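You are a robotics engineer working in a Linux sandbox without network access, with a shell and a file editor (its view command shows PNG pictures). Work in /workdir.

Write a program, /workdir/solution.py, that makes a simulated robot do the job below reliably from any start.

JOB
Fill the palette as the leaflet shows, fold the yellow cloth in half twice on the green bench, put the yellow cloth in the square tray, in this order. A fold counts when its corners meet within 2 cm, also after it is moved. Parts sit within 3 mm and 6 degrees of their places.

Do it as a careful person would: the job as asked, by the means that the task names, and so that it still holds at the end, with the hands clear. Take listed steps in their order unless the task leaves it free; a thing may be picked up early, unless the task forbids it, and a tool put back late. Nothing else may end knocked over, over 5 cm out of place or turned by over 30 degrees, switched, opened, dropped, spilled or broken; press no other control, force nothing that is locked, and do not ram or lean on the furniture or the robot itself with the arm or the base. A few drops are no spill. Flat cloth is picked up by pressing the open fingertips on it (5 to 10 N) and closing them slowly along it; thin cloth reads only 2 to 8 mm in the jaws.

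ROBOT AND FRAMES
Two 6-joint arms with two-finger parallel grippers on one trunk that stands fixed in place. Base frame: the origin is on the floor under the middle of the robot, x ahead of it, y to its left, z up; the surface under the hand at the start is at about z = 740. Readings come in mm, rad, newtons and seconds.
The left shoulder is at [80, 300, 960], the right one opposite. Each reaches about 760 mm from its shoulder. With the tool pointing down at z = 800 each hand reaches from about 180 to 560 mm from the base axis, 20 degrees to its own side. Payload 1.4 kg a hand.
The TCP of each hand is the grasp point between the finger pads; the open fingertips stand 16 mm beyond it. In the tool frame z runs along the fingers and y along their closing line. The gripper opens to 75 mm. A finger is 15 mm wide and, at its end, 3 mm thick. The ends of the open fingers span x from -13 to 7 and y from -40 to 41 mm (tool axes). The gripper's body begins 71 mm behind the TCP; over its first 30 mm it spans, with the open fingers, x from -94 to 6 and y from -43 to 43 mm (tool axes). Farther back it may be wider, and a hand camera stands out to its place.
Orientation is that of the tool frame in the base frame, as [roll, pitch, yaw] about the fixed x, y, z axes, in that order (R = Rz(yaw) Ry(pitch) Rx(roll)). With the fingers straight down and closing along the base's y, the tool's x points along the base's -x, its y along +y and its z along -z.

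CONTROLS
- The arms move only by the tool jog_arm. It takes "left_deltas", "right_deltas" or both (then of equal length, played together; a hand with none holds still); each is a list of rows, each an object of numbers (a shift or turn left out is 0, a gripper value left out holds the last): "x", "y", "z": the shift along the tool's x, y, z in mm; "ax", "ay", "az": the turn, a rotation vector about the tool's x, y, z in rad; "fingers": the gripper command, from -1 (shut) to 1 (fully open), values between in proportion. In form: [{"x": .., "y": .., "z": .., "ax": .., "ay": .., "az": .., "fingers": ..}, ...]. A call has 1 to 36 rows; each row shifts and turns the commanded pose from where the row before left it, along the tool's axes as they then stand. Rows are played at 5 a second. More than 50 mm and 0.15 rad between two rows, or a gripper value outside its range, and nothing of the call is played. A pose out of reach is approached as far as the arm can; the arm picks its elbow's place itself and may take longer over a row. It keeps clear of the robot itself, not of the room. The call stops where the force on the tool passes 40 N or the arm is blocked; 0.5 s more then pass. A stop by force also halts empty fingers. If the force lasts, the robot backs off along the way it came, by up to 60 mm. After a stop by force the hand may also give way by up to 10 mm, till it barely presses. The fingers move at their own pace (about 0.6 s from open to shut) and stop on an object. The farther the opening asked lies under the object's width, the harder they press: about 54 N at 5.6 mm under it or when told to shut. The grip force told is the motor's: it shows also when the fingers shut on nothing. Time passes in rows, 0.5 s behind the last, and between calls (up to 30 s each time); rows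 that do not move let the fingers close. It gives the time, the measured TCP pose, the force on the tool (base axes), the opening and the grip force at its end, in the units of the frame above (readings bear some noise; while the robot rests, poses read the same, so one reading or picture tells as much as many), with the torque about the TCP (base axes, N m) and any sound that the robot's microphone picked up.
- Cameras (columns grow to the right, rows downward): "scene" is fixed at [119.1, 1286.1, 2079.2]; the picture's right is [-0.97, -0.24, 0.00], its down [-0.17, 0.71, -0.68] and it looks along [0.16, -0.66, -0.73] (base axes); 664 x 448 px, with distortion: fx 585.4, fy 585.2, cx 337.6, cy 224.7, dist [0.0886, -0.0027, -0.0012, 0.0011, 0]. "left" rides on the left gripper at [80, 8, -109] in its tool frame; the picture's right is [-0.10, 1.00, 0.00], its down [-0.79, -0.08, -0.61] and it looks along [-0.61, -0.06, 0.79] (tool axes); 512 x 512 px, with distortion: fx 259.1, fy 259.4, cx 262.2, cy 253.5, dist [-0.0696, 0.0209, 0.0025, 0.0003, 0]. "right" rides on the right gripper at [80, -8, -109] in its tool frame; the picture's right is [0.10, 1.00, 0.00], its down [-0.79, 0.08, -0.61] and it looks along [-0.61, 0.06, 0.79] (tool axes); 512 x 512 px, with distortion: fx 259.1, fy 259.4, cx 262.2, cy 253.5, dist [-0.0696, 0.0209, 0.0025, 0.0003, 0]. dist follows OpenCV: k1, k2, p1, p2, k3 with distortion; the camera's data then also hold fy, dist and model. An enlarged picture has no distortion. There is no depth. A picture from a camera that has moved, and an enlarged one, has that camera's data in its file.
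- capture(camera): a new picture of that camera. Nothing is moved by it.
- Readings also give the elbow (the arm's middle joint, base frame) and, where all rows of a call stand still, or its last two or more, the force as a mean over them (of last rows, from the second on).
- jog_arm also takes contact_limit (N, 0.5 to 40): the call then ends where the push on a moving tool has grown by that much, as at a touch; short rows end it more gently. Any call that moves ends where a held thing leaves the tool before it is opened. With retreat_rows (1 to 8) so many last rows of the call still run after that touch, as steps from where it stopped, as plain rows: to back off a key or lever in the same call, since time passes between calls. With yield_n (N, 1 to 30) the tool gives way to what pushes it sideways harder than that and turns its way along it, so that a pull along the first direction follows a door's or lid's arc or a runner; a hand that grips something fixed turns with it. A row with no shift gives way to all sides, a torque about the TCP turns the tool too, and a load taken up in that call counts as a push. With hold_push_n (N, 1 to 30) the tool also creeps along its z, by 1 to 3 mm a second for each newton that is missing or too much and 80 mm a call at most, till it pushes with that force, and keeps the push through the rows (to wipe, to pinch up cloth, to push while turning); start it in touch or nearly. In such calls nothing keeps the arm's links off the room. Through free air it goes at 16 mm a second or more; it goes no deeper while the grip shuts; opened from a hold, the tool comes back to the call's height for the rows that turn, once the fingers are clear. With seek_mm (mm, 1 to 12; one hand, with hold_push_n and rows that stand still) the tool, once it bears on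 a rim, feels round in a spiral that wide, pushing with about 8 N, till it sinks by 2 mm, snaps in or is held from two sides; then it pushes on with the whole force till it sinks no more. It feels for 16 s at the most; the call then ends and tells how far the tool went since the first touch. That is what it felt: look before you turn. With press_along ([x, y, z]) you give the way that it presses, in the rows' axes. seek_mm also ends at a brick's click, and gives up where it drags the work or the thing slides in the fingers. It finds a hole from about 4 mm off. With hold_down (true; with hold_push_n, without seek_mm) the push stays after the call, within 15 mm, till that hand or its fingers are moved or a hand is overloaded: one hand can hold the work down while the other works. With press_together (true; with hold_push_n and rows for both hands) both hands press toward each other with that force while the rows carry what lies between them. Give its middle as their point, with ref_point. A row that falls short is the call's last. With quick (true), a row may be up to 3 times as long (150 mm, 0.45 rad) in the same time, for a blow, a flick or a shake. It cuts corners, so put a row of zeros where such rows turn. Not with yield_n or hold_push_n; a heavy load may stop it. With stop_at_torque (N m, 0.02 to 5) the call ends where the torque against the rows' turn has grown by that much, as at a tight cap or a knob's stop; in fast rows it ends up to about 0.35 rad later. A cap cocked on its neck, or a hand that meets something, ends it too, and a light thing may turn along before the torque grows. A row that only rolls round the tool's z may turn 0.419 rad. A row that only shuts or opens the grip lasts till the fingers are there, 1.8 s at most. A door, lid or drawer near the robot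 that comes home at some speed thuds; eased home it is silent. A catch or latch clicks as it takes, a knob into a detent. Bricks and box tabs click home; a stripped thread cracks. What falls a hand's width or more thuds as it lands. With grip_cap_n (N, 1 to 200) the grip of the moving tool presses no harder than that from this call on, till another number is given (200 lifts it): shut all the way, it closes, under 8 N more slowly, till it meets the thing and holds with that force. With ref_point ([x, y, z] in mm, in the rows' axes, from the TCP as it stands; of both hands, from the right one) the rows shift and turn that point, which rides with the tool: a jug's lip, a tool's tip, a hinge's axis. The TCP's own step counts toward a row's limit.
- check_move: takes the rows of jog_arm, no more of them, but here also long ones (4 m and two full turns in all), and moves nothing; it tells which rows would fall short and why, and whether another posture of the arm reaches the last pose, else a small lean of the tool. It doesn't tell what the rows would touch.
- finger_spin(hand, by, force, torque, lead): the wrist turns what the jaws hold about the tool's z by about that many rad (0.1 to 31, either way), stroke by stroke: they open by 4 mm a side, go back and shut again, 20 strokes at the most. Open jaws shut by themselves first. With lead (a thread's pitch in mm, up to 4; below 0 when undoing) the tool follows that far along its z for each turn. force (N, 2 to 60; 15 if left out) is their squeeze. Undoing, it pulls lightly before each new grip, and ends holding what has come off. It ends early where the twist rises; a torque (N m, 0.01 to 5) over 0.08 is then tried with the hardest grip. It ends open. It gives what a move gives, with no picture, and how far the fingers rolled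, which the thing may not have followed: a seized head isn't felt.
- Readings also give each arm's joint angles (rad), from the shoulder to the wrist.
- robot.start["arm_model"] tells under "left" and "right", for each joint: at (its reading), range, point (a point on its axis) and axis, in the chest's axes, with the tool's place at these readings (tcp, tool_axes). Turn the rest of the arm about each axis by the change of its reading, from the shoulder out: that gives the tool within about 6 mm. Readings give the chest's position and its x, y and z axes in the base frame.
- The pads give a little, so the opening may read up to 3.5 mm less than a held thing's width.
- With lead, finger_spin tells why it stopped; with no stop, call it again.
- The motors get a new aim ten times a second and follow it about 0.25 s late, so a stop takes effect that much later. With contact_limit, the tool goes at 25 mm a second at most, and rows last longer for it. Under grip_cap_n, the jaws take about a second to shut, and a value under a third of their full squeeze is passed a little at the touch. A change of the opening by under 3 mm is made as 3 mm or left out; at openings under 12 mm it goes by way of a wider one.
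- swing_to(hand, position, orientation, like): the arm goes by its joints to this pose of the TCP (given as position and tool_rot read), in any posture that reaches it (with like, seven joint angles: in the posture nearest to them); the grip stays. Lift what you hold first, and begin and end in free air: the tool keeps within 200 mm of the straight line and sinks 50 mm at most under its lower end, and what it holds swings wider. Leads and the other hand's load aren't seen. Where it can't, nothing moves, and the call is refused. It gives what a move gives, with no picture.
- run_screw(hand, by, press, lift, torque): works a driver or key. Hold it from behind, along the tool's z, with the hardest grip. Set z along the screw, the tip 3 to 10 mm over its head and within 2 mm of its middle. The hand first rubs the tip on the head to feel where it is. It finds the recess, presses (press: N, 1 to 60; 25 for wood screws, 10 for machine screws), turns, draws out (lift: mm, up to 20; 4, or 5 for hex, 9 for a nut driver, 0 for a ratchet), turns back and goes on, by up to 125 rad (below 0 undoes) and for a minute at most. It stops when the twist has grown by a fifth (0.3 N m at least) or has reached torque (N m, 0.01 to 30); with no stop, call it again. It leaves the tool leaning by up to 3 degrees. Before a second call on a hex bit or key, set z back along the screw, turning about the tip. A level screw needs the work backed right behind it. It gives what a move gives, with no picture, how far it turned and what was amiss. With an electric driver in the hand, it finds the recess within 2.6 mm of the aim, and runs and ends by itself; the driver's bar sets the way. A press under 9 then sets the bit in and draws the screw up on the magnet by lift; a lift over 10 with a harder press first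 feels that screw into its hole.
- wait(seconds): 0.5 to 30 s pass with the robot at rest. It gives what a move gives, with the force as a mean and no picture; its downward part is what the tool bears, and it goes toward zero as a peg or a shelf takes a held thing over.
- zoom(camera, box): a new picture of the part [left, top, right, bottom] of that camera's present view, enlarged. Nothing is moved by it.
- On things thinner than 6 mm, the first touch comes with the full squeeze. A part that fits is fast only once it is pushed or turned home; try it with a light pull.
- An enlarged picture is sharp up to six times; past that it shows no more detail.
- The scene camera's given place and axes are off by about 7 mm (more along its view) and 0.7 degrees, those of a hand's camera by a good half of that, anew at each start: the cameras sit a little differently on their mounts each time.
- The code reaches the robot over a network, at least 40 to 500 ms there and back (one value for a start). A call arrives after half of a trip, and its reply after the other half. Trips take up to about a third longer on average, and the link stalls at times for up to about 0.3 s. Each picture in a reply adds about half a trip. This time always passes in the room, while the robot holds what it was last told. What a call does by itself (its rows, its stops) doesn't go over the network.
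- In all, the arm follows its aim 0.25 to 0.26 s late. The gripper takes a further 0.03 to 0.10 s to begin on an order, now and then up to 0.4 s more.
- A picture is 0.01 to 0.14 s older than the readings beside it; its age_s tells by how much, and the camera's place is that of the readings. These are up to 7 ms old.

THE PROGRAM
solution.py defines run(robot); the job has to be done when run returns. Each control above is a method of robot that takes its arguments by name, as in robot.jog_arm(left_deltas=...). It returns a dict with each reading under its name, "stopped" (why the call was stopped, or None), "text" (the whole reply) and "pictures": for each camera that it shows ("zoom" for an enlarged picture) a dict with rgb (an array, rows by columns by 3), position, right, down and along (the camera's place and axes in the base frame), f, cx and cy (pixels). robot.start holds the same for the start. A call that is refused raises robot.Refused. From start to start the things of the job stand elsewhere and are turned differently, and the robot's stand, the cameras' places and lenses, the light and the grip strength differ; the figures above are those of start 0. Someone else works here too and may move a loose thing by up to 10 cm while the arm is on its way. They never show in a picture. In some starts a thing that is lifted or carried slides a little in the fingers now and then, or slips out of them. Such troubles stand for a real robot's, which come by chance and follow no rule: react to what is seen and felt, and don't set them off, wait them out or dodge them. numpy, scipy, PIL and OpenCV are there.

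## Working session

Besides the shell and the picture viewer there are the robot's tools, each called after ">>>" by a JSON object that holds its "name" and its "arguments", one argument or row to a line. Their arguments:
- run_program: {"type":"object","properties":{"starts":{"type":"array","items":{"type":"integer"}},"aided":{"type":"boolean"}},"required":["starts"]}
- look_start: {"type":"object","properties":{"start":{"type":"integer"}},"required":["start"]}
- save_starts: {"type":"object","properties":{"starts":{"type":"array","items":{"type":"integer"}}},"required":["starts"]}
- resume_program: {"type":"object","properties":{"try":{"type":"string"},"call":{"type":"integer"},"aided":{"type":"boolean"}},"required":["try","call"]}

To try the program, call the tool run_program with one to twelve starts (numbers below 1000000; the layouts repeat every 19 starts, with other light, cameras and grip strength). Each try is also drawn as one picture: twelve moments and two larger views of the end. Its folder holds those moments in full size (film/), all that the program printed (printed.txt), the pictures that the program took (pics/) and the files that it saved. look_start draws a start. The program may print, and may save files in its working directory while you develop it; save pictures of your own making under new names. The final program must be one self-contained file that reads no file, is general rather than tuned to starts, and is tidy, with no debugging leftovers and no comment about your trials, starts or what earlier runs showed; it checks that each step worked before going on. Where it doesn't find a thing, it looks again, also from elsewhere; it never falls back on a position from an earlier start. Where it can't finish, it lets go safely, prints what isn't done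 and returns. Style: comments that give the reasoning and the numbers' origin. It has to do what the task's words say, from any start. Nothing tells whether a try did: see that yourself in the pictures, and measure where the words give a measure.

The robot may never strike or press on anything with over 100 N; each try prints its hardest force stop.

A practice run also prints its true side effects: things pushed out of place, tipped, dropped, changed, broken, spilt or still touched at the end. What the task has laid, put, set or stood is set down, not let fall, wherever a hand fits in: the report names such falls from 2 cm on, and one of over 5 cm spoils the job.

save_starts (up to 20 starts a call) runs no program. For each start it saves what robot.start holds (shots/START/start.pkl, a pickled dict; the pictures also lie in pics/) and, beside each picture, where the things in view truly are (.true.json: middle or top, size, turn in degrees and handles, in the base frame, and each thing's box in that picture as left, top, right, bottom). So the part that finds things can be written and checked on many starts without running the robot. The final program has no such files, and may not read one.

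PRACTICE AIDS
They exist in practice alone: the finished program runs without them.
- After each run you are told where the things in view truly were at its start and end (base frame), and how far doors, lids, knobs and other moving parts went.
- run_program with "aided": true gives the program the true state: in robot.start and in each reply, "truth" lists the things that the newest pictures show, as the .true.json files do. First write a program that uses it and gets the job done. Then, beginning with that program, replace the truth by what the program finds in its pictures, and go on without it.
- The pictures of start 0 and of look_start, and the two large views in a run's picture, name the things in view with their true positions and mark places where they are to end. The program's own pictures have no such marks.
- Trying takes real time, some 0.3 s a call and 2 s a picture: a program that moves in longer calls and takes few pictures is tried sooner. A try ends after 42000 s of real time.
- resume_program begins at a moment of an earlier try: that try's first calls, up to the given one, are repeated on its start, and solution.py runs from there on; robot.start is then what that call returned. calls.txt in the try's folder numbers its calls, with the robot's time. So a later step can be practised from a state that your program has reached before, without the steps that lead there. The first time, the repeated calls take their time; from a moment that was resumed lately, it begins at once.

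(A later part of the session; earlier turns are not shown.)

```bash
cd /workdir; wc -l src/*.py; cat src/70_fold.py
```

```text
   357 src/10_base.py
   163 src/20_view.py
   246 src/30_calib.py
   262 src/35_bench.py
   225 src/40_pans.py
   338 src/45_fill.py
    49 src/50_tray.py
   241 src/60_clothsee.py
   715 src/70_fold.py
    46 src/90_run.py
  2642 total


# ------------------------------------------------------------------ spreading and folding the cloth

PRESS = 7.0   # N, within the 5 to 10 that flat cloth needs
BEYOND = 6.0  # the outer finger stands on the bench this far beyond the cloth, and ploughs its rim into the jaws
ASIDE = 25.0  # an edge is held this far from its corner
FLAP = 33.0   # so much cloth lies ahead of the jaws once it has unrolled from them and is stroked flat
STAGGER = 1.5  # the top layer is laid this far to the left, for in the second fold it has the shorter way
BITE = 36.0   # the jaws' opening at a rim
ONE_LAYER = 2.85  # a loop of one layer reads 1.6 to 2.8 mm in the jaws
RIGHTMOST = 42.0  # with the cloth's middle at this y, the upright left hand still reaches its right edge
ROOM = 38.0   # between cloth and palette: the cloth lands up to 15 mm off, and a border that touches is rucked up
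PARTINGS = np.array([level(angle) for angle in np.pi / 2 + 0.15 * np.arange(-8, 9)])
# More lean toward the other hand, and lean away from the robot.
EASINGS = sorted(((lean, out) for lean in np.arange(-5, 8) / 10 for out in np.arange(10) / 10), key=lambda easing: abs(easing[0]) + easing[1])


def extents(arm, T):
    """How far a hand, its wrist and its shoulder reach toward the other arm's side, for each of the PARTINGS."""
    wrist = apply(arm.read_of(T), -WRIST_TO_TCP)
    along = arm.side * np.vstack([apply(T, hand_points(42)), wrist, arm.base]) @ PARTINGS.T
    along[-2:] -= 75  # with a gap of 35 mm, the wrists stay 10 mm farther apart than the robot demands
    return -along.min(0)


class Hold:
    """Where the fingertips are to stand at an end of the cloth, and along which heading the jaws close there."""

    def __init__(self, end, turn):
        """At a flat corner they plough the edge that leaves its diagonal at `turn`; anything else they take from both sides."""
        self.end = end
        self.lean = self.floor = None  # the hand's lean, and the fingertips' height as read on the bench
        if end.flat:
            self.opening, self.aside, self.across, self.along = BITE, ASIDE, heading(end.inward) - turn, level(heading(end.inward) + turn)
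        else:
            self.opening, self.aside, self.across, self.along = 44.0, 13.0, heading(end.inward) + np.pi / 2, end.inward
        self.tips = end.point + self.along * self.aside + level(self.across) * (self.opening / 2 - BEYOND) * end.flat

    def moved_by(self, view):
        """How far from its place a picture from close by shows the end; None if it isn't there."""
        end = self.end
        last = outermost(view, end.point + UP * end.height, -end.inward, 32)
        if last is not None and not end.flat:
            places = yellow_near(view, last, 36) - last
            aside = places[places @ end.inward < 17] @ level(self.across)
            last = last + level(self.across) * (aside.min() + aside.max()) / 2
            self.opening = np.clip(np.ptp(aside) + 14, 34, 56)
        return None if last is None else at_height(last - end.point, 0)


class Folder:
    """Spreads the cloth between palette and tray, folds it twice and lays it in the tray."""

    def __init__(self, rig, palette):
        self.rig, self.palette, self.chance = rig, palette, np.random.default_rng(0)
        self.bench = self.cloth = None
        self.tray = self.tray_home = self.tray_aside = None
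        self.place = None    # the middle of the spread cloth
        self.spot = None     # where to look for the cloth
        self.hem = None      # the x of the folded cloth's near edge
        self.line = None     # the y midway between the hands that hold it
        self.holds = {}
        self.used = []       # places where the jaws have just let go of the cloth
        self.missed = []     # and where they found nothing to take
        self.far_next = False
        self.folded = False  # well or not
        self.rounds = 0      # of spreading, since the last fold
        self.tries = [0, 0]  # at the first fold and at the second
        self.gap = None      # between the corners, as seen in the tray

    # ---- making room

    def look_round(self):
        self.bench = survey(self.rig, self.palette)
        self.tray = find_tray(self.bench.views)
        note('tray', self.tray[:3, 3], round(heading(self.tray[:3, 0]), 2), 'true', TRUTH['square tray']['centre'], TRUTH['square tray']['yaw'], 'log', len(LOG))  #dev

    def move_tray(self, goal, within, turn):
        """Slides the tray till it is seen to stand near a pose, for it may swivel in the jaws; tells whether it had to."""
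        for slides in range(5):
            miss = inverse(goal) @ self.tray
            left_over = wrap(4 * heading(miss[:3, 0])) / 4
            if norm(miss[:3, 3]) < within and abs(left_over) < turn:
                return slides > 0
            self.rig.move(self.rig.left, above(self.rig.left), parked(self.rig.left))
            note('slide to', goal[:3, 3], round(heading(goal[:3, 0]), 2))  #dev
            try:
                slide_tray(self.rig, self.bench, self.tray, pose(goal[:3, 3], rot_z(-left_over) @ self.tray[:3, :3]))
            except Disturbed:
                note('TROUBLE slide', traceback.format_exc()[-200:])  #dev
                self.put_down()
            self.look_round()
        raise Disturbed("the tray doesn't go where it is wanted")

    def plan_room(self):
        """Chooses where the cloth is to lie, and where the tray is to stand meanwhile, to the right of it."""
        self.look_round()
        bench, points = self.bench, Bench.grid.points(BENCH)
        x, y = points[..., 0], points[..., 1]
        self.hem = max(bench.near + 42, 295)  # nearer than that, a hand's camera meets the robot
        board = ndimage.binary_opening(bench.wood & (self.out_from_tray(points) > 25) & (bench.to_cloth > 12), iterations=4)
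        by_palette, by_board = (y[thing & (x > 240) & (x < self.hem + SIDE) & (y > 0)].min(initial=400) - SIDE / 2 for thing in (bench.palette, board))
        # Each hand has to reach the other one's side of the cloth; for that, its edge may lie on the thin board.
        middle = np.clip(min(by_palette - ROOM + 4, by_board - 10), RIGHTMOST, 65)
        # Where the leaflet stands close, the open cloth has to lie nearer than the folded one.
        far = bench.far[abs(y[:, 0] - middle) < SIDE / 2].min()
        self.spot = self.place = np.array([np.clip(far - SIDE - 10, max(bench.near + 35, 245), self.hem) + SIDE / 2, middle, BENCH])
        # The tray's middle stays 50 mm from the bench's end, which pictures show up to 15 mm too far out.
        aside = max(bench.right_end + 65, min(middle - SIDE / 2 - 75 - TRAY_HALF, self.tray[1, 3]))
        self.tray_home, self.tray_aside = self.tray, pose([self.hem + 86, aside, TRAY_FLOOR])
        note('room', self.place, 'end', round(bench.right_end))  #dev

    def out_from_tray(self, points):
        """How far points lie outside the tray's walls."""
        return np.abs(apply(inverse(self.tray), points)[..., :2]).max(-1) - TRAY_HALF

    # ---- taking hold

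    def ways_to(self, arm, hold):
        """The poses, each with its cost, in which the fingers come down on a hold beside the palette and the tray."""
        ways = []
        for turn in (0, 0.2, -0.2) if hold.end.flat else (0, 0.3, -0.3, 0.6, -0.6, 0.9, -0.9):
            for cost, T in stances(self.bench, arm, hold.tips, hold.across + turn):
                fingers = apply(T, finger_points(hold.opening))
                on_palette = within(*apply(inverse(self.palette), fingers).T[:2], np.add(PALETTE_HALF, 3))
                on_wall = abs(self.out_from_tray(fingers) + TRAY_WALL / 2) < 8
                if not (on_palette | on_wall).any():
                    ways.append((cost + 0.9 * abs(turn), T))
        return ways

    def grips_for(self, holds):
        """The cheapest stances ({arm: pose}) for holds ({arm: Hold}) that leave a gap between the hands, or None."""
        arms, costs, poses = self.rig.arms, [], []
        tips = [holds[arm].tips if arm in holds else tips_of(arm.pose) for arm in arms]
        for arm in arms:
            # Each hand has to face the other one, or the edge between them twists.
            line = unit(tips[1] - tips[0]) * arm.side
            ways = [(cost, T) for cost, T in self.ways_to(arm, holds[arm]) if level(yaw_of(T)) @ line > -0.2] if arm in holds else [(0, arm.pose)]
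            costs.append([cost for cost, _ in ways])
            poses.append([T for _, T in ways])
        if not all(poses):
            return None
        reach = [np.array([extents(arm, T) for T in each]) for arm, each in zip(arms, poses)]
        cost = np.add.outer(*costs)
        cost[(reach[0][:, None] + reach[1][None]).min(2) > -35] = np.inf
        best = np.unravel_index(cost.argmin(), cost.shape)
        return {arm: each[index] for arm, each, index in zip(arms, poses, best) if arm in holds} if cost[best] < np.inf else None

    def is_fresh(self, point):
        return all(norm(point - other) > 25 for other in self.missed)

    def pairs(self):
        """Pairs of ends, the likeliest neighbouring corners first: (holds, 1 if the cloth lies on the robot's side of them, else -1)."""
        cloth, pairs = self.cloth, []
        ends = [end for end in cloth.ends() if self.is_fresh(end.point)]
        for left, right in ((a, b) for a in ends for b in ends if a.point[1] > b.point[1] + 60):
            line = right.point - left.point
            beyond = np.mean((cloth.points - left.point) @ np.cross(UP, line) > 0)
            # Neighbours are at most a side apart, and have most of the cloth on one side of their line.
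            cost = 3.5 * max(0, min(beyond, 1 - beyond) - 0.2) + 4 * (norm(line) > SIDE + 25) - norm(line) / 180
            cost += 1.2 * max(0, abs(heading(line) + np.pi / 2) - 0.4)
            # A pleat or twist that was held only falls out when the cloth hangs from its other ends.
            cost += sum(0.9 * any(norm(end.point - point) < 70 for point in self.used) - end.merit for end in (left, right))
            cost += 0.2 * min(self.rounds, 3) * self.chance.normal()  # the same choice might lead to the same heap again
            way = 1 if beyond < 0.5 else -1
            # Laid down away from the robot, the cloth turns its untouched corners to the hands.
            pairs.append((cost - 0.25 * way, {self.rig.left: Hold(left, way * np.pi / 4), self.rig.right: Hold(right, -way * np.pi / 4)}, way))
        return [pair[1:] for pair in sorted(pairs, key=lambda pair: pair[0])]

    def catch(self, arm, T, hold):
        """Pinches an end of the cloth, after a close look at it, till the jaws hold it."""
        rig = self.rig
        self.missed.append(hold.end.point)
        for _ in range(3):
            rig.move(arm, above(arm, BENCH + 40, T), opening=hold.opening)
            moved = hold.moved_by(rig.look(arm, hold.end.point, 140))
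            note('  sight', arm.name, hold.end.flat, hold.end.point, moved, 'true', min(own() - hold.end.point, key=norm), 'log', len(LOG) - 1)  #dev
            if moved is None:
                raise Disturbed("the cloth isn't where it was")
            hold.tips, hold.end.point = hold.tips + moved, hold.end.point + moved
            T = (self.grips_for({arm: hold}) or {arm: eased(arm, shifted(T, moved))})[arm]
            if norm(rot_vector(T[:3, :3].T @ arm.pose[:3, :3])) > 0.2:
                rig.move(arm, above(arm, BENCH + 40, T))
            pinch(rig, arm, T, hold.opening, PRESS)
            slid, w0 = tips_of(arm.pose) - tips_of(T), arm.width  #dev
            hold.floor, hold.aside = tips_of(arm.pose)[2], (tips_of(arm.pose) - hold.end.point) @ hold.along
            rig.play({arm: [above(arm, BENCH + 22, arm.pose)]}, step=10)
            note('  pinch', arm.name, 'slid', slid, 'w', w0, arm.width, 'lean', round(np.arccos(-T[2, 2]), 2), 'yaw', round(yaw_of(T) / DEG), 'held', min(apply(inverse(arm.pose), own()), key=norm))  #dev
            if arm.width > 1.2:
                hold.lean = np.arcsin(T[:3, 2] @ level(yaw_of(T)))
                self.holds[arm] = hold
                self.missed.pop()
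                return
            rig.fingers([arm], 30, 2)
            rig.move(arm, above(arm, BENCH + 40, arm.pose), step=15)
            hold.tips, hold.opening = hold.tips + (level(hold.across) if hold.end.flat else hold.end.inward) * 3, hold.opening + 6
        raise Disturbed("the jaws don't catch the cloth")

    def take(self, holds):
        """Brings the hands in from their own sides and takes the holds, the doubtful one first; tells whether they get at them."""
        grips = self.grips_for(holds)
        if grips is None:
            return False
        note('TAKE', [(a.name, bool(h.end.flat), round(float(h.end.merit), 1), int(norm(own() - h.end.point).argmin()), round(norm(own() - h.end.point).min())) for a, h in holds.items()])  #dev
        wide = {arm: arm.within_reach(shifted(T, [0, arm.side * 50, 110])) for arm, T in grips.items()}
        self.rig.move_both({arm: [above(arm), wide[arm], above(arm, BENCH + 70, T)] for arm, T in grips.items()}, opening=40)
        for arm in sorted(grips, key=lambda arm: holds[arm].end.flat):
            self.catch(arm, grips[arm], holds[arm])
        return True

    def let_go(self, arms, opening=30):
        self.rig.fingers(arms, opening, 2)
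        self.rig.move_both({arm: [above(arm, tips_of(arm.pose)[2] + 45, arm.pose)] for arm in arms}, step=20)

    def put_down(self):
        """After a mishap: lowers what the hands still hold onto the middle of the bench, and lets go of it."""
        rig = self.rig
        holding = [arm for arm in rig.arms if arm.opening == 0 and arm.width > 0.3 and tips_of(arm.pose)[2] > BENCH + 60]
        if holding:
            half = np.clip(self.span() / 2, 120, 135) if len(holding) == 2 else 0
            if len(holding) == 1:
                rig.fingers([rig.other(holding[0])], 30, 2)
                step_aside(rig, rig.other(holding[0]), 150)
            rig.play({arm: [arm.within_reach(leaning(arm, self.place + [x, arm.side * half, up], -arm.side * (np.pi / 2 if half else 0), 0.03))
                            for x, up in ((-100, 240), (60, 25))] for arm in holding}, step=30)
        rig.fingers(rig.arms, 30, 2)
        for arm in sorted(rig.arms, key=lambda arm: -tips_of(arm.pose)[2]):
            step_aside(rig, arm, 50)

    def span(self):
        return norm(tips_of(self.rig.left.pose) - tips_of(self.rig.right.pose))

    def offset(self):
        """How far the middle of the held edge lies to the left of the point midway between the hands."""
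        return sum(arm.side * hold.aside for arm, hold in self.holds.items()) / 2

    def holding(self, arm, tips, along=0.0):
< truncated lines 251-479 >
        far = np.cross(way, UP)
        self.let_unroll(self.over_hem(corners, half, (20, 44), (9, 25), (0, 8), step=14), -far)
        report('DROPPED')  #dev
        self.folded, self.rounds, self.spot = True, 0, at_height([self.hem + 75, self.place[1]], BENCH)
        self.tries[0] += 1
        for arm in rig.arms:
            iron(rig, self.bench, arm, corners[arm] - way * arm.side * 23, -far)
        report('FOLD1')  #dev
        return True

    # ---- checking a fold, and undoing it

    def gap_at(self, arm):
        """How far apart the corners lie that ought to meet at the folded cloth's near corner on a hand's side.

        One picture is taken from outside and one from above. A kink or a stain may pass for a rim in one, so the better counts.
        """
        rig, gaps = self.rig, []
        way, far = self.cloth.axes()
        corner, outward = self.cloth.frame()[3 if arm is rig.left else 0], unit(way * arm.side - far)
        other = rig.other(arm)
        rig.move(other, above(other, BENCH + 130, shifted(other.goal, [0, other.side * max(0, 330 - other.side * other.goal[1, 3]), 0])))
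        for lean in (0.28, 0.0):
            poses = (above(arm, BENCH + 55, camera_on(arm, hand_down(heading(-outward) + turn, lean), corner, 190, (0, -0.35)))
                     for turn in (0, 0.3, -0.3, 0.6, -0.6, 0.9, -0.9))
            T = next((T for T in poses if self.bench.allows(arm, T, BENCH + 45, 0.04)), None)
            if T is None:
                continue
            rig.move(arm, T, opening=JAW)
            view = rig.look(arm, corner, 170)
            points = stacked_corners(view, corner, outward)
            if points is not None:
                ray = unit(points[0] - view.pose[:3, 3])
                points = points - np.outer(points @ ray, ray)  # a picture doesn't tell how far away they are
                gaps.append(norm(points[:, None] - points).max())
        note('  GAP', arm.name, np.round(gaps), 'log', len(LOG) - 1); DEV_GAP(gaps)  #dev
        return min(gaps, default=np.inf)

    def open_up(self):
        """Turns the top layer back from the near left corner: first the second fold's, then the first one's.

        That leaves the hem's corners free, for the next try to begin with.
        """
        rig, arm, frame = self.rig, self.rig.left, self.cloth.frame()
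        twice = frame[3, 1] - frame[0, 1] < 0.75 * SIDE
        rig.move(rig.right, parked(rig.right))
        site = self.take_top(arm, frame[3], np.pi / 2 if twice else 0.0, 2 * ONE_LAYER - 0.5 if twice else ONE_LAYER + 0.5)
        self.folded = twice
        way = np.array([0, -245.0, 0] if twice else [min(240, self.place[0] + SIDE / 2 - 10 - site[0]), -15, 0])
        self.trail(arm, *[(site + share * way, up) for share, up in ((0.2, 95), (0.53, 105), (0.82, 60), (1, 14))])

    # ---- the second fold, and the tray

    def sideways(self, arm, tips, way, pitch=0.0, lean=0.0):
        """A hand's pose with the jaws closing along `way`, and pitched toward it; more, or leant outward, where the reach needs it."""
        for more, out in EASINGS:
            T = pitched(on_tips(tips, hand_down(heading(way) - np.pi / 2, lean + out)), way, pitch + arm.side * more)
            if more >= 0 and self.bench.allows(arm, T, BENCH + 33, 0.05, 24):
                return T
        raise Disturbed("a point is out of reach")

    def ploughing(self, arm, rim, way, opening, lean):
        """The level stance from which a hand ploughs a rim; it is turned, and at last leant, where the reach needs it."""
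        for more, turn in sorted(((more, turn) for more in np.arange(14) / 20 for turn in np.arange(-5, 5) / 10), key=lambda each: each[0] + 0.4 * abs(each[1])):
            closing = level(heading(way) + turn)
            T = on_tips(rim + closing * (opening / 2 - BEYOND - 4 * abs(turn)), hand_down(heading(closing) - np.pi / 2, lean + more))
            stroke = [pitched(shifted(T, closing * go + UP * up), -closing, tilt) for go, up, tilt in ((0, -8, 0.05), (0, 14, 0.05), (opening / 3, 0, 0.17))]
            if all(self.bench.allows(arm, each, BENCH + 10, 0.03, opening) for each in stroke):
                return T
        raise Disturbed("the cloth's rim is out of reach")

    def plough(self, arm, corner, along, way, least, lean=0.0):
        """Takes all layers at the cloth's right edge, `along` it from a corner, till the jaws read `least`; `way` points into the cloth.

        Gives the corner's place, on the flat cloth, from the line that the jaws hold.
        """
        rig = self.rig
        for opening in BITE + np.array([0, 4, 8]):
            rig.move(arm, above(arm, BENCH + 45, self.ploughing(arm, corner + along, way, opening, lean)), opening=opening)
            view = rig.look(arm, corner + along, 200)
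            # Far from the corner, only the rim counts.
            corner = outermost(view, corner, -unit(way + unit(along)), 65) if norm(along) < 50 else corner
            rim = None if corner is None else outermost(view, corner + along, -way, 40, 8)
            if rim is None:
                raise Disturbed("the cloth isn't where it was")
            corner = at_height(corner, BENCH)
            corner = corner + way * ((rim - corner) @ way)
            note('  rim', arm.name, 'corner', corner, 'log', len(LOG) - 1); before = own()  #dev
            T = self.ploughing(arm, corner + along, way, opening, lean)
            # The cloth stays with the inner finger from where that comes down.
            down = pinch(rig, arm, T, opening, PRESS + 2, level(yaw_of(T) + np.pi / 2), 2.0, 2.0)
            held = at_height(corner - tips_of(down) - down[:3, 1] * opening / 2, 0)
            note('  PLOUGH', arm.name, opening, 'w', arm.width, 'down', tips_of(down) - tips_of(T), 'slid', tips_of(arm.pose) - tips_of(down), 'lean', round(np.arccos(-T[2, 2]), 2), round(yaw_of(T), 2), (own() - before)[IDX].astype(int).tolist(), 'corner', held[:2], 'held', DEV_HELD(arm))  #dev
            rig.play({arm: [above(arm, tips_of(arm.pose)[2] + 14, arm.pose)]}, step=10)
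            if arm.width > least:
                return held
            self.let_go([arm])
        raise Disturbed("the jaws don't catch the cloth")

    def sight_corner(self, arm, guess, way, onward, reach):
        """Where a corner of the cloth would lie if it were flat, from its two edges; these run back from it against `way` and along `onward`."""
        view = self.rig.look(arm, guess + (onward - way) * 20, 230)
        tip = outermost(view, guess, unit(way - onward), reach)
        if tip is None:
            return None
        edges = [outermost(view, tip + along * 40, out, 35, 6) for along, out in ((-way, -onward), (onward, way))]
        note('   sight', arm.name, 'tip', tip, 'edges', edges, 'true', min(own(), key=lambda p: norm(p - tip) + p[2]), 'log', len(LOG) - 1)  #dev
        hem, side = (tip if edge is None else edge for edge in edges)
        return at_height(hem + way * ((side - hem) @ way), BENCH)

    def fold_again(self):
        """Turns the right half of the doubled cloth over onto the left half, like a page.

        The left hand takes the two corners: it can end with its fingers pointing back along the
        page, which then slides out of them without a bend. The right hand takes the first fold's end.
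        """
        rig, frame = self.rig, self.cloth.frame()
        left, right = rig.arms
        way, far = self.cloth.axes()
        TAG[0] = 'fold2'  #dev
        lower = frame[3] - way * 12  # outlines show too large, and the plough drags the cloth a little
        draw_back(rig)
        rig.move_both({left: [self.sideways(left, frame[0] + way * 60 + far * 30 + UP * 110, way)],
                       right: [self.sideways(right, frame[1] - way * 130 + UP * 110, way, 0, -0.3)]}, opening=40)
        corner = self.plough(left, frame[0], far * 26, way, 2.35)
        self.tries[1] += 1
        starts = {left: at_height(tips_of(left.pose), BENCH)}
        rig.move(left, self.sideways(left, starts[left] + way * 8 + UP * 28, way, 0.15), step=12)
        report('  lifted'); note('   held', DEV_HELD(left)); rig.look(left, starts[left] + corner * 0.6, 130)  #dev
        # Pitched to the left, this hand makes room for the other one. It draws the fold's end along a little.
        rig.move(left, self.sideways(left, starts[left] + way * 30 + UP * 34, way, 0.68, 0.1), step=12)
        self.plough(right, frame[1] + (way - far) * 20, -far * 20, way, 1.2, -0.2)
        # The edge between the hands has 15 to 20 mm of slack. Pulled taut, it would fling them apart when one lets go.
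        starts[right] = at_height(tips_of(right.pose), BENCH) + far * 15
        span = (starts[right] - tips_of(left.pose)) @ far
        # From the lower corners to each hand, once the page lies flat; 11 mm of it unroll from the left jaws.
        holds = {left: way * (corner @ way + 11) - far * (corner @ far - 3)}
        holds[right] = far * (holds[left] @ far + span) - way * 42
        # How each hand is pitched and leant, at the start and at the end.
        turns = {left: np.array([(0.68, 0.1), (0.8, 0.0)]), right: np.array([(-0.55, -0.2), (-0.7, 0.1)])}

        def over(short, up):
            """The hands' poses `short` of where the cloth in their jaws would end on the lower corners."""
            share = 1 - short / (SIDE - 64)
            return {arm: self.sideways(arm, start + share * (lower + holds[arm] - start) + UP * max(up, 26 * (arm is right)), way,
                                       *turns[arm][0] + share * (turns[arm][1] - turns[arm][0])) for arm, start in starts.items()}

        def go(*stations, step=22):
            rig.move_both({arm: [over(*station)[arm] for station in stations] for arm in rig.arms}, step=step)
            if min(left.width, right.width) < 1:
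                raise Disturbed("the cloth slipped out of a hand")

        go((210, 60), step=15)
        report('  up'); note('   held', DEV_HELD(left), 'span', round(span))  #dev
        # The fold rolls only one way, so the page stays slack till the lower corners have been seen.
        go((170, 88), (130, 96), (95, 88), (70, 80), (50, 62), (34, 46))
        seen = self.sight_corner(left, lower, way, far, 40)
        report('  close'); note('   lower', lower, 'seen', seen, 'holds', holds[left][:2], 'held', DEV_HELD(left))  #dev
        lower = lower if seen is None or norm(seen - lower) > 30 else seen
        go((14, 26), (0, 14), step=12)
        rig.settle({left: over(0, 14)[left]}, 2.5, 1)
        report('  over'); note('   tips', [tips_of(arm.pose) for arm in rig.arms], 'off', [tips_of(arm.pose) - tips_of(over(0, 14)[arm]) for arm in rig.arms]); rig.look(left, lower, 180)  #dev
        # The hind finger stands while the jaws open, and the fold's end unrolls ahead of it.
        T = right.within_reach(shifted(right.pose, right.pose[:3, 1] * 8))
        right.aim = right.read
        rig.play({right: [T]}, step=8, opening=22)
        for by in (UP * 45 - way * 15, UP * 90 - way * 110):
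            rig.play({right: [right.within_reach(shifted(T, by))]}, step=20)
        report('  right off')  #dev
        left.aim = left.read
        T = shifted(left.pose, -left.pose[:3, 1] * 7)
        rig.play({left: [left.within_reach(T)]}, step=7, opening=17)
        rig.play({left: [left.within_reach(shifted(T, way * go + UP * up)) for go, up in ((34, 12), (50, 50))]}, step=10)
        self.spot = lower + (far - way) * SIDE / 4
        report('FOLD2'); rig.look(left, lower, 180)  #dev

    def put_in_tray(self):
        """Brings the tray up to the folded cloth, and draws the cloth over the wall by the middle of its last fold.

        The hand is pitched toward the cloth. That rolls the fold up into a stiff rod, which takes all layers along alike.
        """
        rig, arm, frame = self.rig, self.rig.left, self.cloth.frame()
        way, far = self.cloth.axes()
        TAG[0] = 'tray'  #dev
        middle = (frame[0] + frame[1]) / 2
        goal = pose(at_height(middle - way * (TRAY_HALF + 32), TRAY_FLOOR), rot_z(heading(far)))
        goal[0, 3] = max(goal[0, 3], self.bench.near + TRAY_HALF - 15)
        self.move_tray(goal, 14, 0.1)
        rig.move_both({rig.right: [parked(rig.right)], arm: [self.sideways(arm, middle + way * 30 + UP * 110, way)]}, opening=40)
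        self.plough(arm, frame[0], far * 70, way, 2.0)
        start = at_height(tips_of(arm.pose), BENCH)
        # The cloth trails 135 mm behind the jaws, in a tray that is 208 mm wide inside.
        inside = at_height(self.tray[:3, 3] - way * 56 - start + far * ((start - middle) @ far), 0)
        self.spot = self.tray[:3, 3]
        rig.move(arm, *[self.sideways(arm, start + share * inside + UP * up, way, 0.8) for share, up in
                        ((-0.03, 24), (0.03, 42), (0.12, 58), (0.45, 58), (0.8, 50), (0.92, 40), (1, 24))], step=16)
        self.let_go([arm], 26)
        report('TRAY')  #dev

    # ---- the steps

    def advance(self, stalled):
        """Looks at the cloth and does what comes next; tells whether it lies well folded in the tray."""
        rig = self.rig
        TAG[0] = 'look'  #dev
        cloth = self.cloth = see_cloth(rig, self.spot)
        DEV_SEEN(self)  #dev
        self.holds, self.spot = {}, cloth.middle
        in_tray, sound = self.out_from_tray(cloth.middle) < 0, self.folded and not stalled
        # The job allows 20 mm, and the pictures err by some. Every try leaves kinks, so the next is less and less likely to be better.
        first, second = 29 + 3 * self.tries[0], 20 + 2 * self.tries[1]
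        if sound and in_tray:
            TAG[0] = 'intray'  #dev
            self.gap = self.gap_at(rig.left)
            if self.out_from_tray(cloth.frame()).max() < 12 and self.gap < second + 2:
                return True
        elif sound and cloth.lies_as(SIDE / 2, SIDE / 2):
            TAG[0] = 'stack'  #dev
            if self.gap_at(rig.left) < second:
                return self.put_in_tray()
        elif sound and cloth.lies_as(SIDE, SIDE / 2):
            TAG[0] = 'check1'  #dev
            if all(self.gap_at(arm) < first for arm in rig.arms):
                return self.fold_again()
        TAG[0] = 'open' if self.folded else 'round%d' % self.rounds  #dev
        self.folded &= not in_tray
        if self.move_tray(self.tray_aside, 22, 0.14):
            self.spot = self.tray[:3, 3] if in_tray else self.spot
        elif in_tray or stalled:
            self.fetch()
        elif self.folded:
            self.open_up()
        else:
            self.spread()

    def fold_into_tray(self):
        mishaps = 0  # in a row
        self.plan_room()
        for _ in range(45):
            try:
                if self.advance(mishaps % 4 == 3):
                    return
                mishaps = 0
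            except Disturbed as error:
                trouble(error)  #dev
                mishaps += 1
                self.put_down()
        raise GiveUp("the cloth's corners don't come to meet")
```

```bash
cd /workdir; cat src/35_bench.py src/50_tray.py src/90_run.py
```

```text
# ------------------------------------------------------------------ the bench

# Under white light the bench has a hue of 85 to 110 degrees and a saturation near 0.18; board
# and tray have 30 to 35 and 0.4 to 0.55, the cloth 37 to 50 (60 in a glare) and 0.6 or more.
TIPS = np.array([1.0, 0.0, 16.0])  # the middle of the fingertips' ends, in tool axes


def hue_and_saturation(colour):
    hsv = cv2.cvtColor(np.asarray(colour, np.float32).reshape(-1, 1, 3), cv2.COLOR_RGB2HSV).reshape(np.shape(colour))
    return hsv[..., 0], hsv[..., 1]


def materials(view):
    """Masks of the bench's green, of wood and of the cloth's yellow."""
    hue, saturation = hue_and_saturation(blur(view.colour, 0.7))
    clear = view.clear_of_hand()
    green = (hue > 62) & (hue < 135) & (saturation > 0.085) & (saturation < 0.32)
    yellow = (hue < 64) & (saturation > np.interp(hue, [33, 38, 50], [1.0, 0.55, 0.38]))
    wood = (hue > 27) & (hue < 42) & (saturation > 0.25) & (saturation < 0.66) & ~yellow
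    return green & clear, wood & clear, yellow & clear


def depth_inside(mask, cell):
    """How far (mm) each cell of a mask lies from its edge."""
    return cv2.distanceTransform(mask.astype(np.uint8), cv2.DIST_L2, cv2.DIST_MASK_PRECISE) * cell


def largest_part(mask):
    labels, count = ndimage.label(mask)
    return labels == np.bincount(labels.ravel(), minlength=2)[1:].argmax() + 1


def on_tips(point, R):
    """The TCP pose that puts the fingertips at a point."""
    return pose(point - R @ TIPS, R)


def tips_of(T):
    return apply(T, TIPS)


class Bench:
    """Maps of the bench, from pictures that both hands take from high above it."""

    grid = Grid((100, -600), (860, 760), 3.0)

    def __init__(self, views, palette):
        self.views, grid = views, self.grid
        votes = np.zeros((5,) + grid.shape)
        for view in views:
            green, wood, yellow = materials(view)
            # At half a pan's height, a cell is free air if bench or board shows behind it.
            for index, (mask, height) in enumerate([(green, 0), (wood, 9), (yellow, 5), (green | wood, 14), (view.clear_of_hand(), 14)]):
                votes[index] += view.from_above(mask, grid, BENCH + height)
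        green, self.wood, yellow, free = votes[:4] > 0.5 * np.maximum(votes[4], 1)
        self.bare = ndimage.binary_opening(votes[0] > 0.5, iterations=2)
        self.cloth = largest_part(ndimage.binary_opening(yellow, iterations=2))
        self.to_cloth = depth_inside(~self.cloth, grid.cell)
        points = grid.points(PALETTE_TOP)
        local = apply(inverse(palette), points)
        self.palette = within(local[..., 0], local[..., 1], np.add(PALETTE_HALF, 4))
        x, y = points[..., 0], points[..., 1]
        self.near = np.percentile(np.where(green, x, np.inf).min(1)[green.any(1)], 30)
        self.right_end = np.percentile(np.where(green, y, np.inf).min(0)[green.any(0)], 30)
        # All else that stands there is either large, as the leaflet and the shelves are, or may be a pan.
        standing = ~free & ~self.palette & (self.to_cloth > 6)
        solid = depth_inside(depth_inside(~standing, grid.cell) < 7, grid.cell) > 40
        self.large = depth_inside(~solid, grid.cell) < 36
        self.small = standing & ~self.large & (x > self.near)
        self.far = ndimage.minimum_filter1d(np.where(self.large & (x > 450), x, x.max()).min(1), 11)

    def has_room(self, points):
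        """Whether points are clear of what stands at the back; the leaflet leans back by 0.73 mm a mm."""
        far = np.interp(points[:, 1], self.grid.low[1] + np.arange(len(self.far)) * self.grid.cell, self.far)
        return np.all(points[:, 0] < far + 0.6 * (points[:, 2] - BENCH))

    def allows(self, arm, T, floor=BENCH + 30, margin=0.05, opening=JAW):
        """Whether the arm reaches T, with the hand's body above `floor` and all of the hand in free room."""
        body = apply(T, hand_points(opening)[4:])
        return body[:, 2].min() > floor and hand_is_clear(arm, T, BENCH - 25, margin, opening) and self.has_room(body)


def survey(rig, palette):
    """Looks over the whole bench with both hands, near to far, and parks them."""
    views = []
    rig.move_both({arm: [above(arm)] for arm in rig.arms}, opening=JAW)
    for x, z, lean in ((250, 1020, 0.0), (380, 1000, 0.15), (460, 1020, 0.42)):
        rig.move_both({arm: [pose([x, y, z], hand_down(0, lean))] for arm, y in zip(rig.arms, (330, -180))})
        views += [rig.look(arm) for arm in rig.arms]
    rig.move(rig.right, parked(rig.right))
    return Bench(views, palette)


def above(arm, height=BENCH + 130, T=None):
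    """A pose, or the present one, raised till the fingertips are at a height; far out it also draws back."""
    low = arm.goal if T is None else T
    T = shifted(low, UP * max(0, height - tips_of(low)[2]))
    while arm.slack(T) < 0.02 and norm(T[:2, 3] - arm.base[:2]) > 300:
        T = shifted(T, -5 * level(heading(T[:3, 3] - arm.base)))
    return T if arm.slack(T) >= 0 else arm.within_reach(low)


def draw_back(rig):
    """Raises both hands, and takes those that are near the middle out toward their own sides."""
    rig.move_both({arm: [above(arm, BENCH + 100)] for arm in rig.arms})
    rig.move_both({arm: [above(arm, BENCH + 130, shifted(arm.goal, [0, arm.side * max(0, 200 - arm.side * arm.goal[1, 3]), 0]))] for arm in rig.arms})


def step_aside(rig, arm, by):
    """After a mishap: lifts a hand off what it is at and takes it toward its own side, as far as it gets."""
    arm.aim = arm.read
    for shift in ([0, arm.side * 8, 45], [0, arm.side * by, 30]):
        rig.play({arm: [arm.within_reach(shifted(arm.pose, shift))]}, step=25)


def hover(rig, bench, arm, point, distance, turn=0.0):
    """Brings a hand's camera to look at a point from as steeply above as it gets; tells whether it could."""
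    outward = heading(point - arm.base)
    for lean in np.arange(0, 0.9, 0.08):
        for yaw in (turn, turn + 0.9, turn - 0.9, 1.7, -1.7):
            T = camera_on(arm, hand_down(outward + yaw, lean, outward), point, distance, (0, -0.55))
            if tips_of(T)[2] > BENCH + 70 and bench.allows(arm, T, BENCH + 90, 0.08):
                rig.move(arm, above(arm, min(tips_of(T)[2], BENCH + 100)), T)
                return True
    return False


def leaning(arm, tips, yaw, margin=0.08):
    """The fingertips at a point, the hand turned to `yaw` and leant outward no more than the reach needs."""
    for lean in np.arange(0, 1.5, 0.05):
        T = on_tips(tips, hand_down(yaw, lean, heading(tips - arm.base)))
        if arm.slack(T) > margin:
            return T
    raise Disturbed("a point is out of reach")


def yaw_of(T):
    return heading(np.cross(T[:3, 1], UP))


def stances(bench, arm, tips, across):
    """The poses with the fingertips on a point and the jaws closing along a heading, each with its cost."""
    for yaw in (across - np.pi / 2, across + np.pi / 2):
        for lean in np.arange(-0.49, 0.71, 0.07):
            T = on_tips(tips, hand_down(yaw, lean))
            if bench.allows(arm, T, BENCH + 25, 0.07) and arm.slack(shifted(T, UP * 35)) > 0.02:
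                yield abs(lean) + 0.2 * abs(arm.joints(T)[5]), T


def stance(bench, arm, tips, across):
    return min(stances(bench, arm, tips, across), key=lambda each: each[0], default=(0, None))[1]


def eased(arm, T):
    """A stance, leant about its closing line till the arm has room to press and to lift there."""
    for lean in sorted(np.arange(-6, 7) * 0.05, key=abs):
        leant = on_tips(tips_of(T), T[:3, :3] @ rot_y(lean))
        if min(arm.slack(shifted(leant, UP * up)) for up in (-5, 25)) > 0.04:
            return leant
    raise Disturbed("a point is out of reach")


def pitched(T, way, angle):
    """A pose turned about its fingertips, so that the hand leans toward a level direction."""
    return on_tips(tips_of(T), rot(np.cross(UP, way) * angle) @ T[:3, :3])


def tilt_for(step, opening):
    """The tilt at which one fingertip stands `step` mm lower than the other; by 0.17 rad the cloth is caught."""
    return min(np.arctan2(step, opening + 3), 0.17)


def bearing(arm, T, force):
    """The pose to command, so that the soft joints hold the hand at T while its fingertips bear on something with a force."""
    q = arm.motors_for(T)
    levers = np.array([tips_of(arm.forward(q + turn)) - tips_of(arm.forward(q)) for turn in np.eye(6) * 1e-4]) / 1e-4
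    return arm.true_of(arm.forward(q + levers @ force / 1000 / STIFFNESS))


def pinch(rig, arm, T, opening, force, way=None, step=0.0, lead=None):
    """Presses the open fingertips on cloth from close above, and shuts them slowly along it.

    A level hand takes only the top layer. To take all layers at a rim that is `step` mm thick, the
    outer finger is kept that much lower, on the bench, and ploughs `way` toward the inner one.
    """
    way = level(heading(T[:3, 1])) if way is None else way
    T = pitched(T, -way, tilt_for(step, opening))
    rig.move(arm, shifted(T, UP * 10), step=20, opening=opening)
    rig.settle({arm: shifted(T, UP * 10)}, 1.5, 3)
    rig.play({arm: [shifted(T, -UP * 2)]}, step=6)
    # A command that only goes down would also push the hand some 20 mm away from its shoulder.
    push = 0 * UP if lead is None else way * lead - UP * force * 0.85
    if lead is not None:
        rig.play({arm: [bearing(arm, T, push)]}, step=6, loaded=True)
    down, forward, axis = np.array([-UP, way * (step > 0), np.cross(way, UP)]) @ T[:3, :3]

    def press(widths, turns):
        rows = [row(forward * go / 2, axis * turn, width) for width, turn, go in zip(widths, turns, -np.diff(widths, prepend=widths[0]))]
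        return rig.send({arm: rows}, hold_push_n=force, press_along=down.tolist(), ref_point=TIPS.tolist())

    press([opening] * (7 if lead is None else 4), [0] * 7)  # the soft joints take two seconds to build up the push, and tilt the hand as they do
    down_at = arm.pose
    for _ in range(3):
        widths = [opening, *np.linspace(opening, 0, int(opening / 4) + 1), 0]  # the jaws mangle steps under 3 mm
        tilt = np.arcsin(arm.pose[2, 1] * np.sign(arm.pose[:3, 1] @ way))
        stopped = press(widths, np.diff([tilt] + [tilt_for(step, width) for width in widths]))
        # The robot takes a ridge that shifts in the jaws for a thing that it has lost, and stops.
        if "left the tool" not in (stopped or ""):
            break
        opening = arm.width
    arm.opening, arm.aim = 0, arm.read_of(bearing(arm, arm.pose, push))
    return down_at


def iron(rig, bench, arm, rim, way):
    """Strokes the top layer flat along `way` and out over a rim: the hind finger holds the cloth while the jaws open."""
    widths, force = np.linspace(14, JAW, 13), 6.0
    T = stance(bench, arm, rim + way * (12 - JAW / 2), heading(way))
    if T is None:
        raise Disturbed("the cloth's rim is out of reach")
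    # The stroke tilts the hand by 0.05 rad onto the front finger; if that bears the more, it drags all of the cloth along.
    T = pitched(shifted(T, -way * np.ptp(widths) / 2), -way, 0.06)
    rig.move(arm, above(arm, rim[2] + 45), above(arm, rim[2] + 45, T), shifted(T, UP * 16), opening=widths[0])
    rig.settle({arm: shifted(T, UP * 16)}, 2, 2)
    rig.play({arm: [T]}, step=6)
    rig.play({arm: [bearing(arm, shifted(T, UP * 2), -UP * force * 0.85)]}, step=6, loaded=True)
    down, forward = np.array([-UP, way]) @ T[:3, :3]
    for part in ([widths[0]] * 4, [*widths, JAW]):
        a = arm.pose  #dev
        rows = [row(forward * go / 2, 0 * UP, width) for width, go in zip(part, np.diff(part, prepend=part[0]))]
        rig.send({arm: rows}, hold_push_n=force, press_along=down.tolist(), ref_point=TIPS.tolist())
    tl = lambda P: round(float(np.arcsin(P[2, 1] * np.sign(P[:3, 1] @ way))), 3); note('  IRON', arm.name, tl(a), tl(arm.pose), 'down', tips_of(a) - tips_of(T), 'slid', tips_of(arm.pose) - tips_of(a), 'lean', round(np.arccos(-T[2, 2]), 2)); report('   swept')  #dev
    arm.opening, arm.aim = JAW, arm.read_of(bearing(arm, arm.pose, -UP * force * 0.85))
    rig.play({arm: [above(arm, tips_of(arm.pose)[2] + 12, arm.pose)]}, step=10)
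    rig.move(arm, above(arm, rim[2] + 55, arm.pose))


def draw_cloth_aside(rig, bench, height):
    """Takes the cloth where it is widest, and draws it to a bare place away from the pans."""
    grid, points = bench.grid, bench.grid.points(BENCH)
    middle = points[np.unravel_index(depth_inside(bench.cloth, grid.cell).argmax(), grid.shape)]
    taken = depth_inside(bench.bare | (bench.to_cloth < 12), grid.cell) < 12
    # A hidden pan most likely lies under the cloth's side that is toward the palette.
    cost = 2.0 * taken + (bench.to_cloth < 35) * np.clip(0.3 + (points[..., 1] - middle[1]) / 100, 0, 1.5)
    moves = []
    for by in (length * level(angle) for length in (70, 100, 130) for angle in np.arange(0, 2 * np.pi, 0.25)):
        for arm in rig.arms:
            if norm((middle + by - arm.base)[:2]) < 540 and 270 < (middle + by)[0] < 510:
                moves.append((grid.sample(cost, points[bench.cloth] + by).mean() + norm(middle - arm.base) / 5000, arm, by))
    _, arm, by = min(moves, key=lambda move: move[0], default=(0, None, None))
    T = arm and stance(bench, arm, middle, heading(cv2.PCACompute(points[bench.cloth], None)[1][0]) + np.pi / 2)
    if T is None:
        raise Disturbed("the hand can't get at the cloth")
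    note('aside', arm.name, middle, by)  #dev
    rig.move(rig.other(arm), above(rig.other(arm)), parked(rig.other(arm)))
    rig.move(arm, above(arm), above(arm, BENCH + 90, T), opening=55)
    pinch(rig, arm, T, 55, 5.0)
    rig.play({arm: [leaning(arm, middle + share * by + UP * z, yaw_of(T)) for share, z in ((0, height), (1, height), (1, 12))]}, step=25)
    rig.fingers([arm], 55)
    rig.move(arm, above(arm), parked(arm))


# ------------------------------------------------------------------ the tray

TRAY_HALF, TRAY_WALL = 110.0, 6.0
TRAY_FLOOR, TRAY_TOP = BENCH + 5, BENCH + 30


def find_tray(views):
    """The tray's pose at the height of its floor, turned by less than 45 degrees."""
    def shape(x, y):
        out = np.maximum(abs(x), abs(y)) - TRAY_HALF
        band, around = (out > -18) & (out < 0), (out >= 0) & (out < 18)
        return band / band.sum() - around / around.sum()

    # Upright walls stand where the pictures show wood both at their foot and at their top.
    grid = Bench.grid
    wood, other = np.zeros((2,) + grid.shape)
    for view in views:
        green, wooden, _ = materials(view)
        wood += view.from_above(wooden, grid, TRAY_TOP)
        other += np.maximum(view.from_above(green, grid, BENCH), view.from_above(green, grid, TRAY_TOP))
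    score, T = match_shape(np.clip(wood, 0, 1) * np.clip(1 - other, 0, 1), grid, shape, 185, np.arange(-45, 45, 1.5) * DEG)
    if score < 0.55:
        raise Disturbed("the tray is nowhere to be seen")
    return shifted(T, UP * TRAY_FLOOR)


def slide_tray(rig, bench, tray, goal):
    """Takes the tray by its right wall, and slides it along the bench to another pose: sideways first, then in or out."""
    arm = rig.right
    wall = at_height(apply(tray, [0, TRAY_WALL / 2 - TRAY_HALF, 0]), TRAY_TOP - 14)
    moves = [T @ inverse(tray) for T in (shifted(goal, [tray[0, 3] - goal[0, 3], 0, 0]), goal)]
    ways = [(cost, T) for cost, T in stances(bench, arm, wall, heading(tray[:3, 1]))
            if all(bench.allows(arm, move @ T, BENCH + 25, 0.04) for move in moves)]
    if not ways:
        raise Disturbed("the hand can't get at the tray")
    T = min(ways, key=lambda way: way[0])[1]
    rig.move(arm, above(arm), above(arm, BENCH + 90, T), shifted(T, UP * 30), opening=26)
    rig.settle({arm: shifted(T, UP * 30)}, 2, 2)
    rig.move(arm, T, step=10)
    rig.fingers([arm], 0)
    held = 2 < arm.width < 10
    if held:
        rig.move(arm, *[move @ T for move in moves], step=15)
    rig.fingers([arm], 22)
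    rig.move(arm, shifted(arm.pose, UP * 30), above(arm), step=25)
    if not held:
        raise Disturbed("the jaws didn't close on the tray")


# ------------------------------------------------------------------ the job

def do_job(rig, to_do):
    """Takes the steps in their order, and strikes each off the list once it is seen to be done."""
    filler = Filler(rig, calibrate(rig))
    filler.fill()
    to_do.remove("fill the palette")

    # Where the palette's end lies in the cloth's place, it is pushed aside for the while.
    home = filler.palette[1, 3]
    end = apply(filler.palette, PALETTE_CORNERS)[:, 1].min()
    filler.slide_palette(home + max(0, RIGHTMOST + SIDE / 2 + ROOM + 4 - end))
    folder = Folder(rig, filler.palette)
    try:
        folder.fold_into_tray()
        to_do.remove("fold the cloth twice")
        to_do.remove("put the cloth in the tray")
        print(f"The cloth lies in the tray; its corners are seen {folder.gap:.0f} mm apart.")
    finally:
        TAG[0] = 'home'  #dev
        if folder.tray_home is not None:
            folder.move_tray(folder.tray_home, 20, 0.2)
        filler.slide_palette(home)
        to_do.remove("put tray and palette back")

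    # The cloth may have brushed a pan out of its well.
    filler.check_palette()
    if len(filler.seated) < len(STEPS):
        to_do.append("fill the palette")
        filler.fill()
        to_do.remove("fill the palette")


def run(robot):
    rig = Rig(robot)
    to_do = ["fill the palette", "fold the cloth twice", "put the cloth in the tray", "put tray and palette back"]
    try:
        do_job(rig, to_do)
    except (GiveUp, Disturbed, robot.Refused) as error:
        trouble(error)  #dev
        print(f"Stopped: {error}. Not done: {', '.join(to_do) or 'the last check'}.")
    for arm in rig.arms:
        rig.fingers([arm], max(arm.opening, 30))
        step_aside(rig, arm, 50)
```

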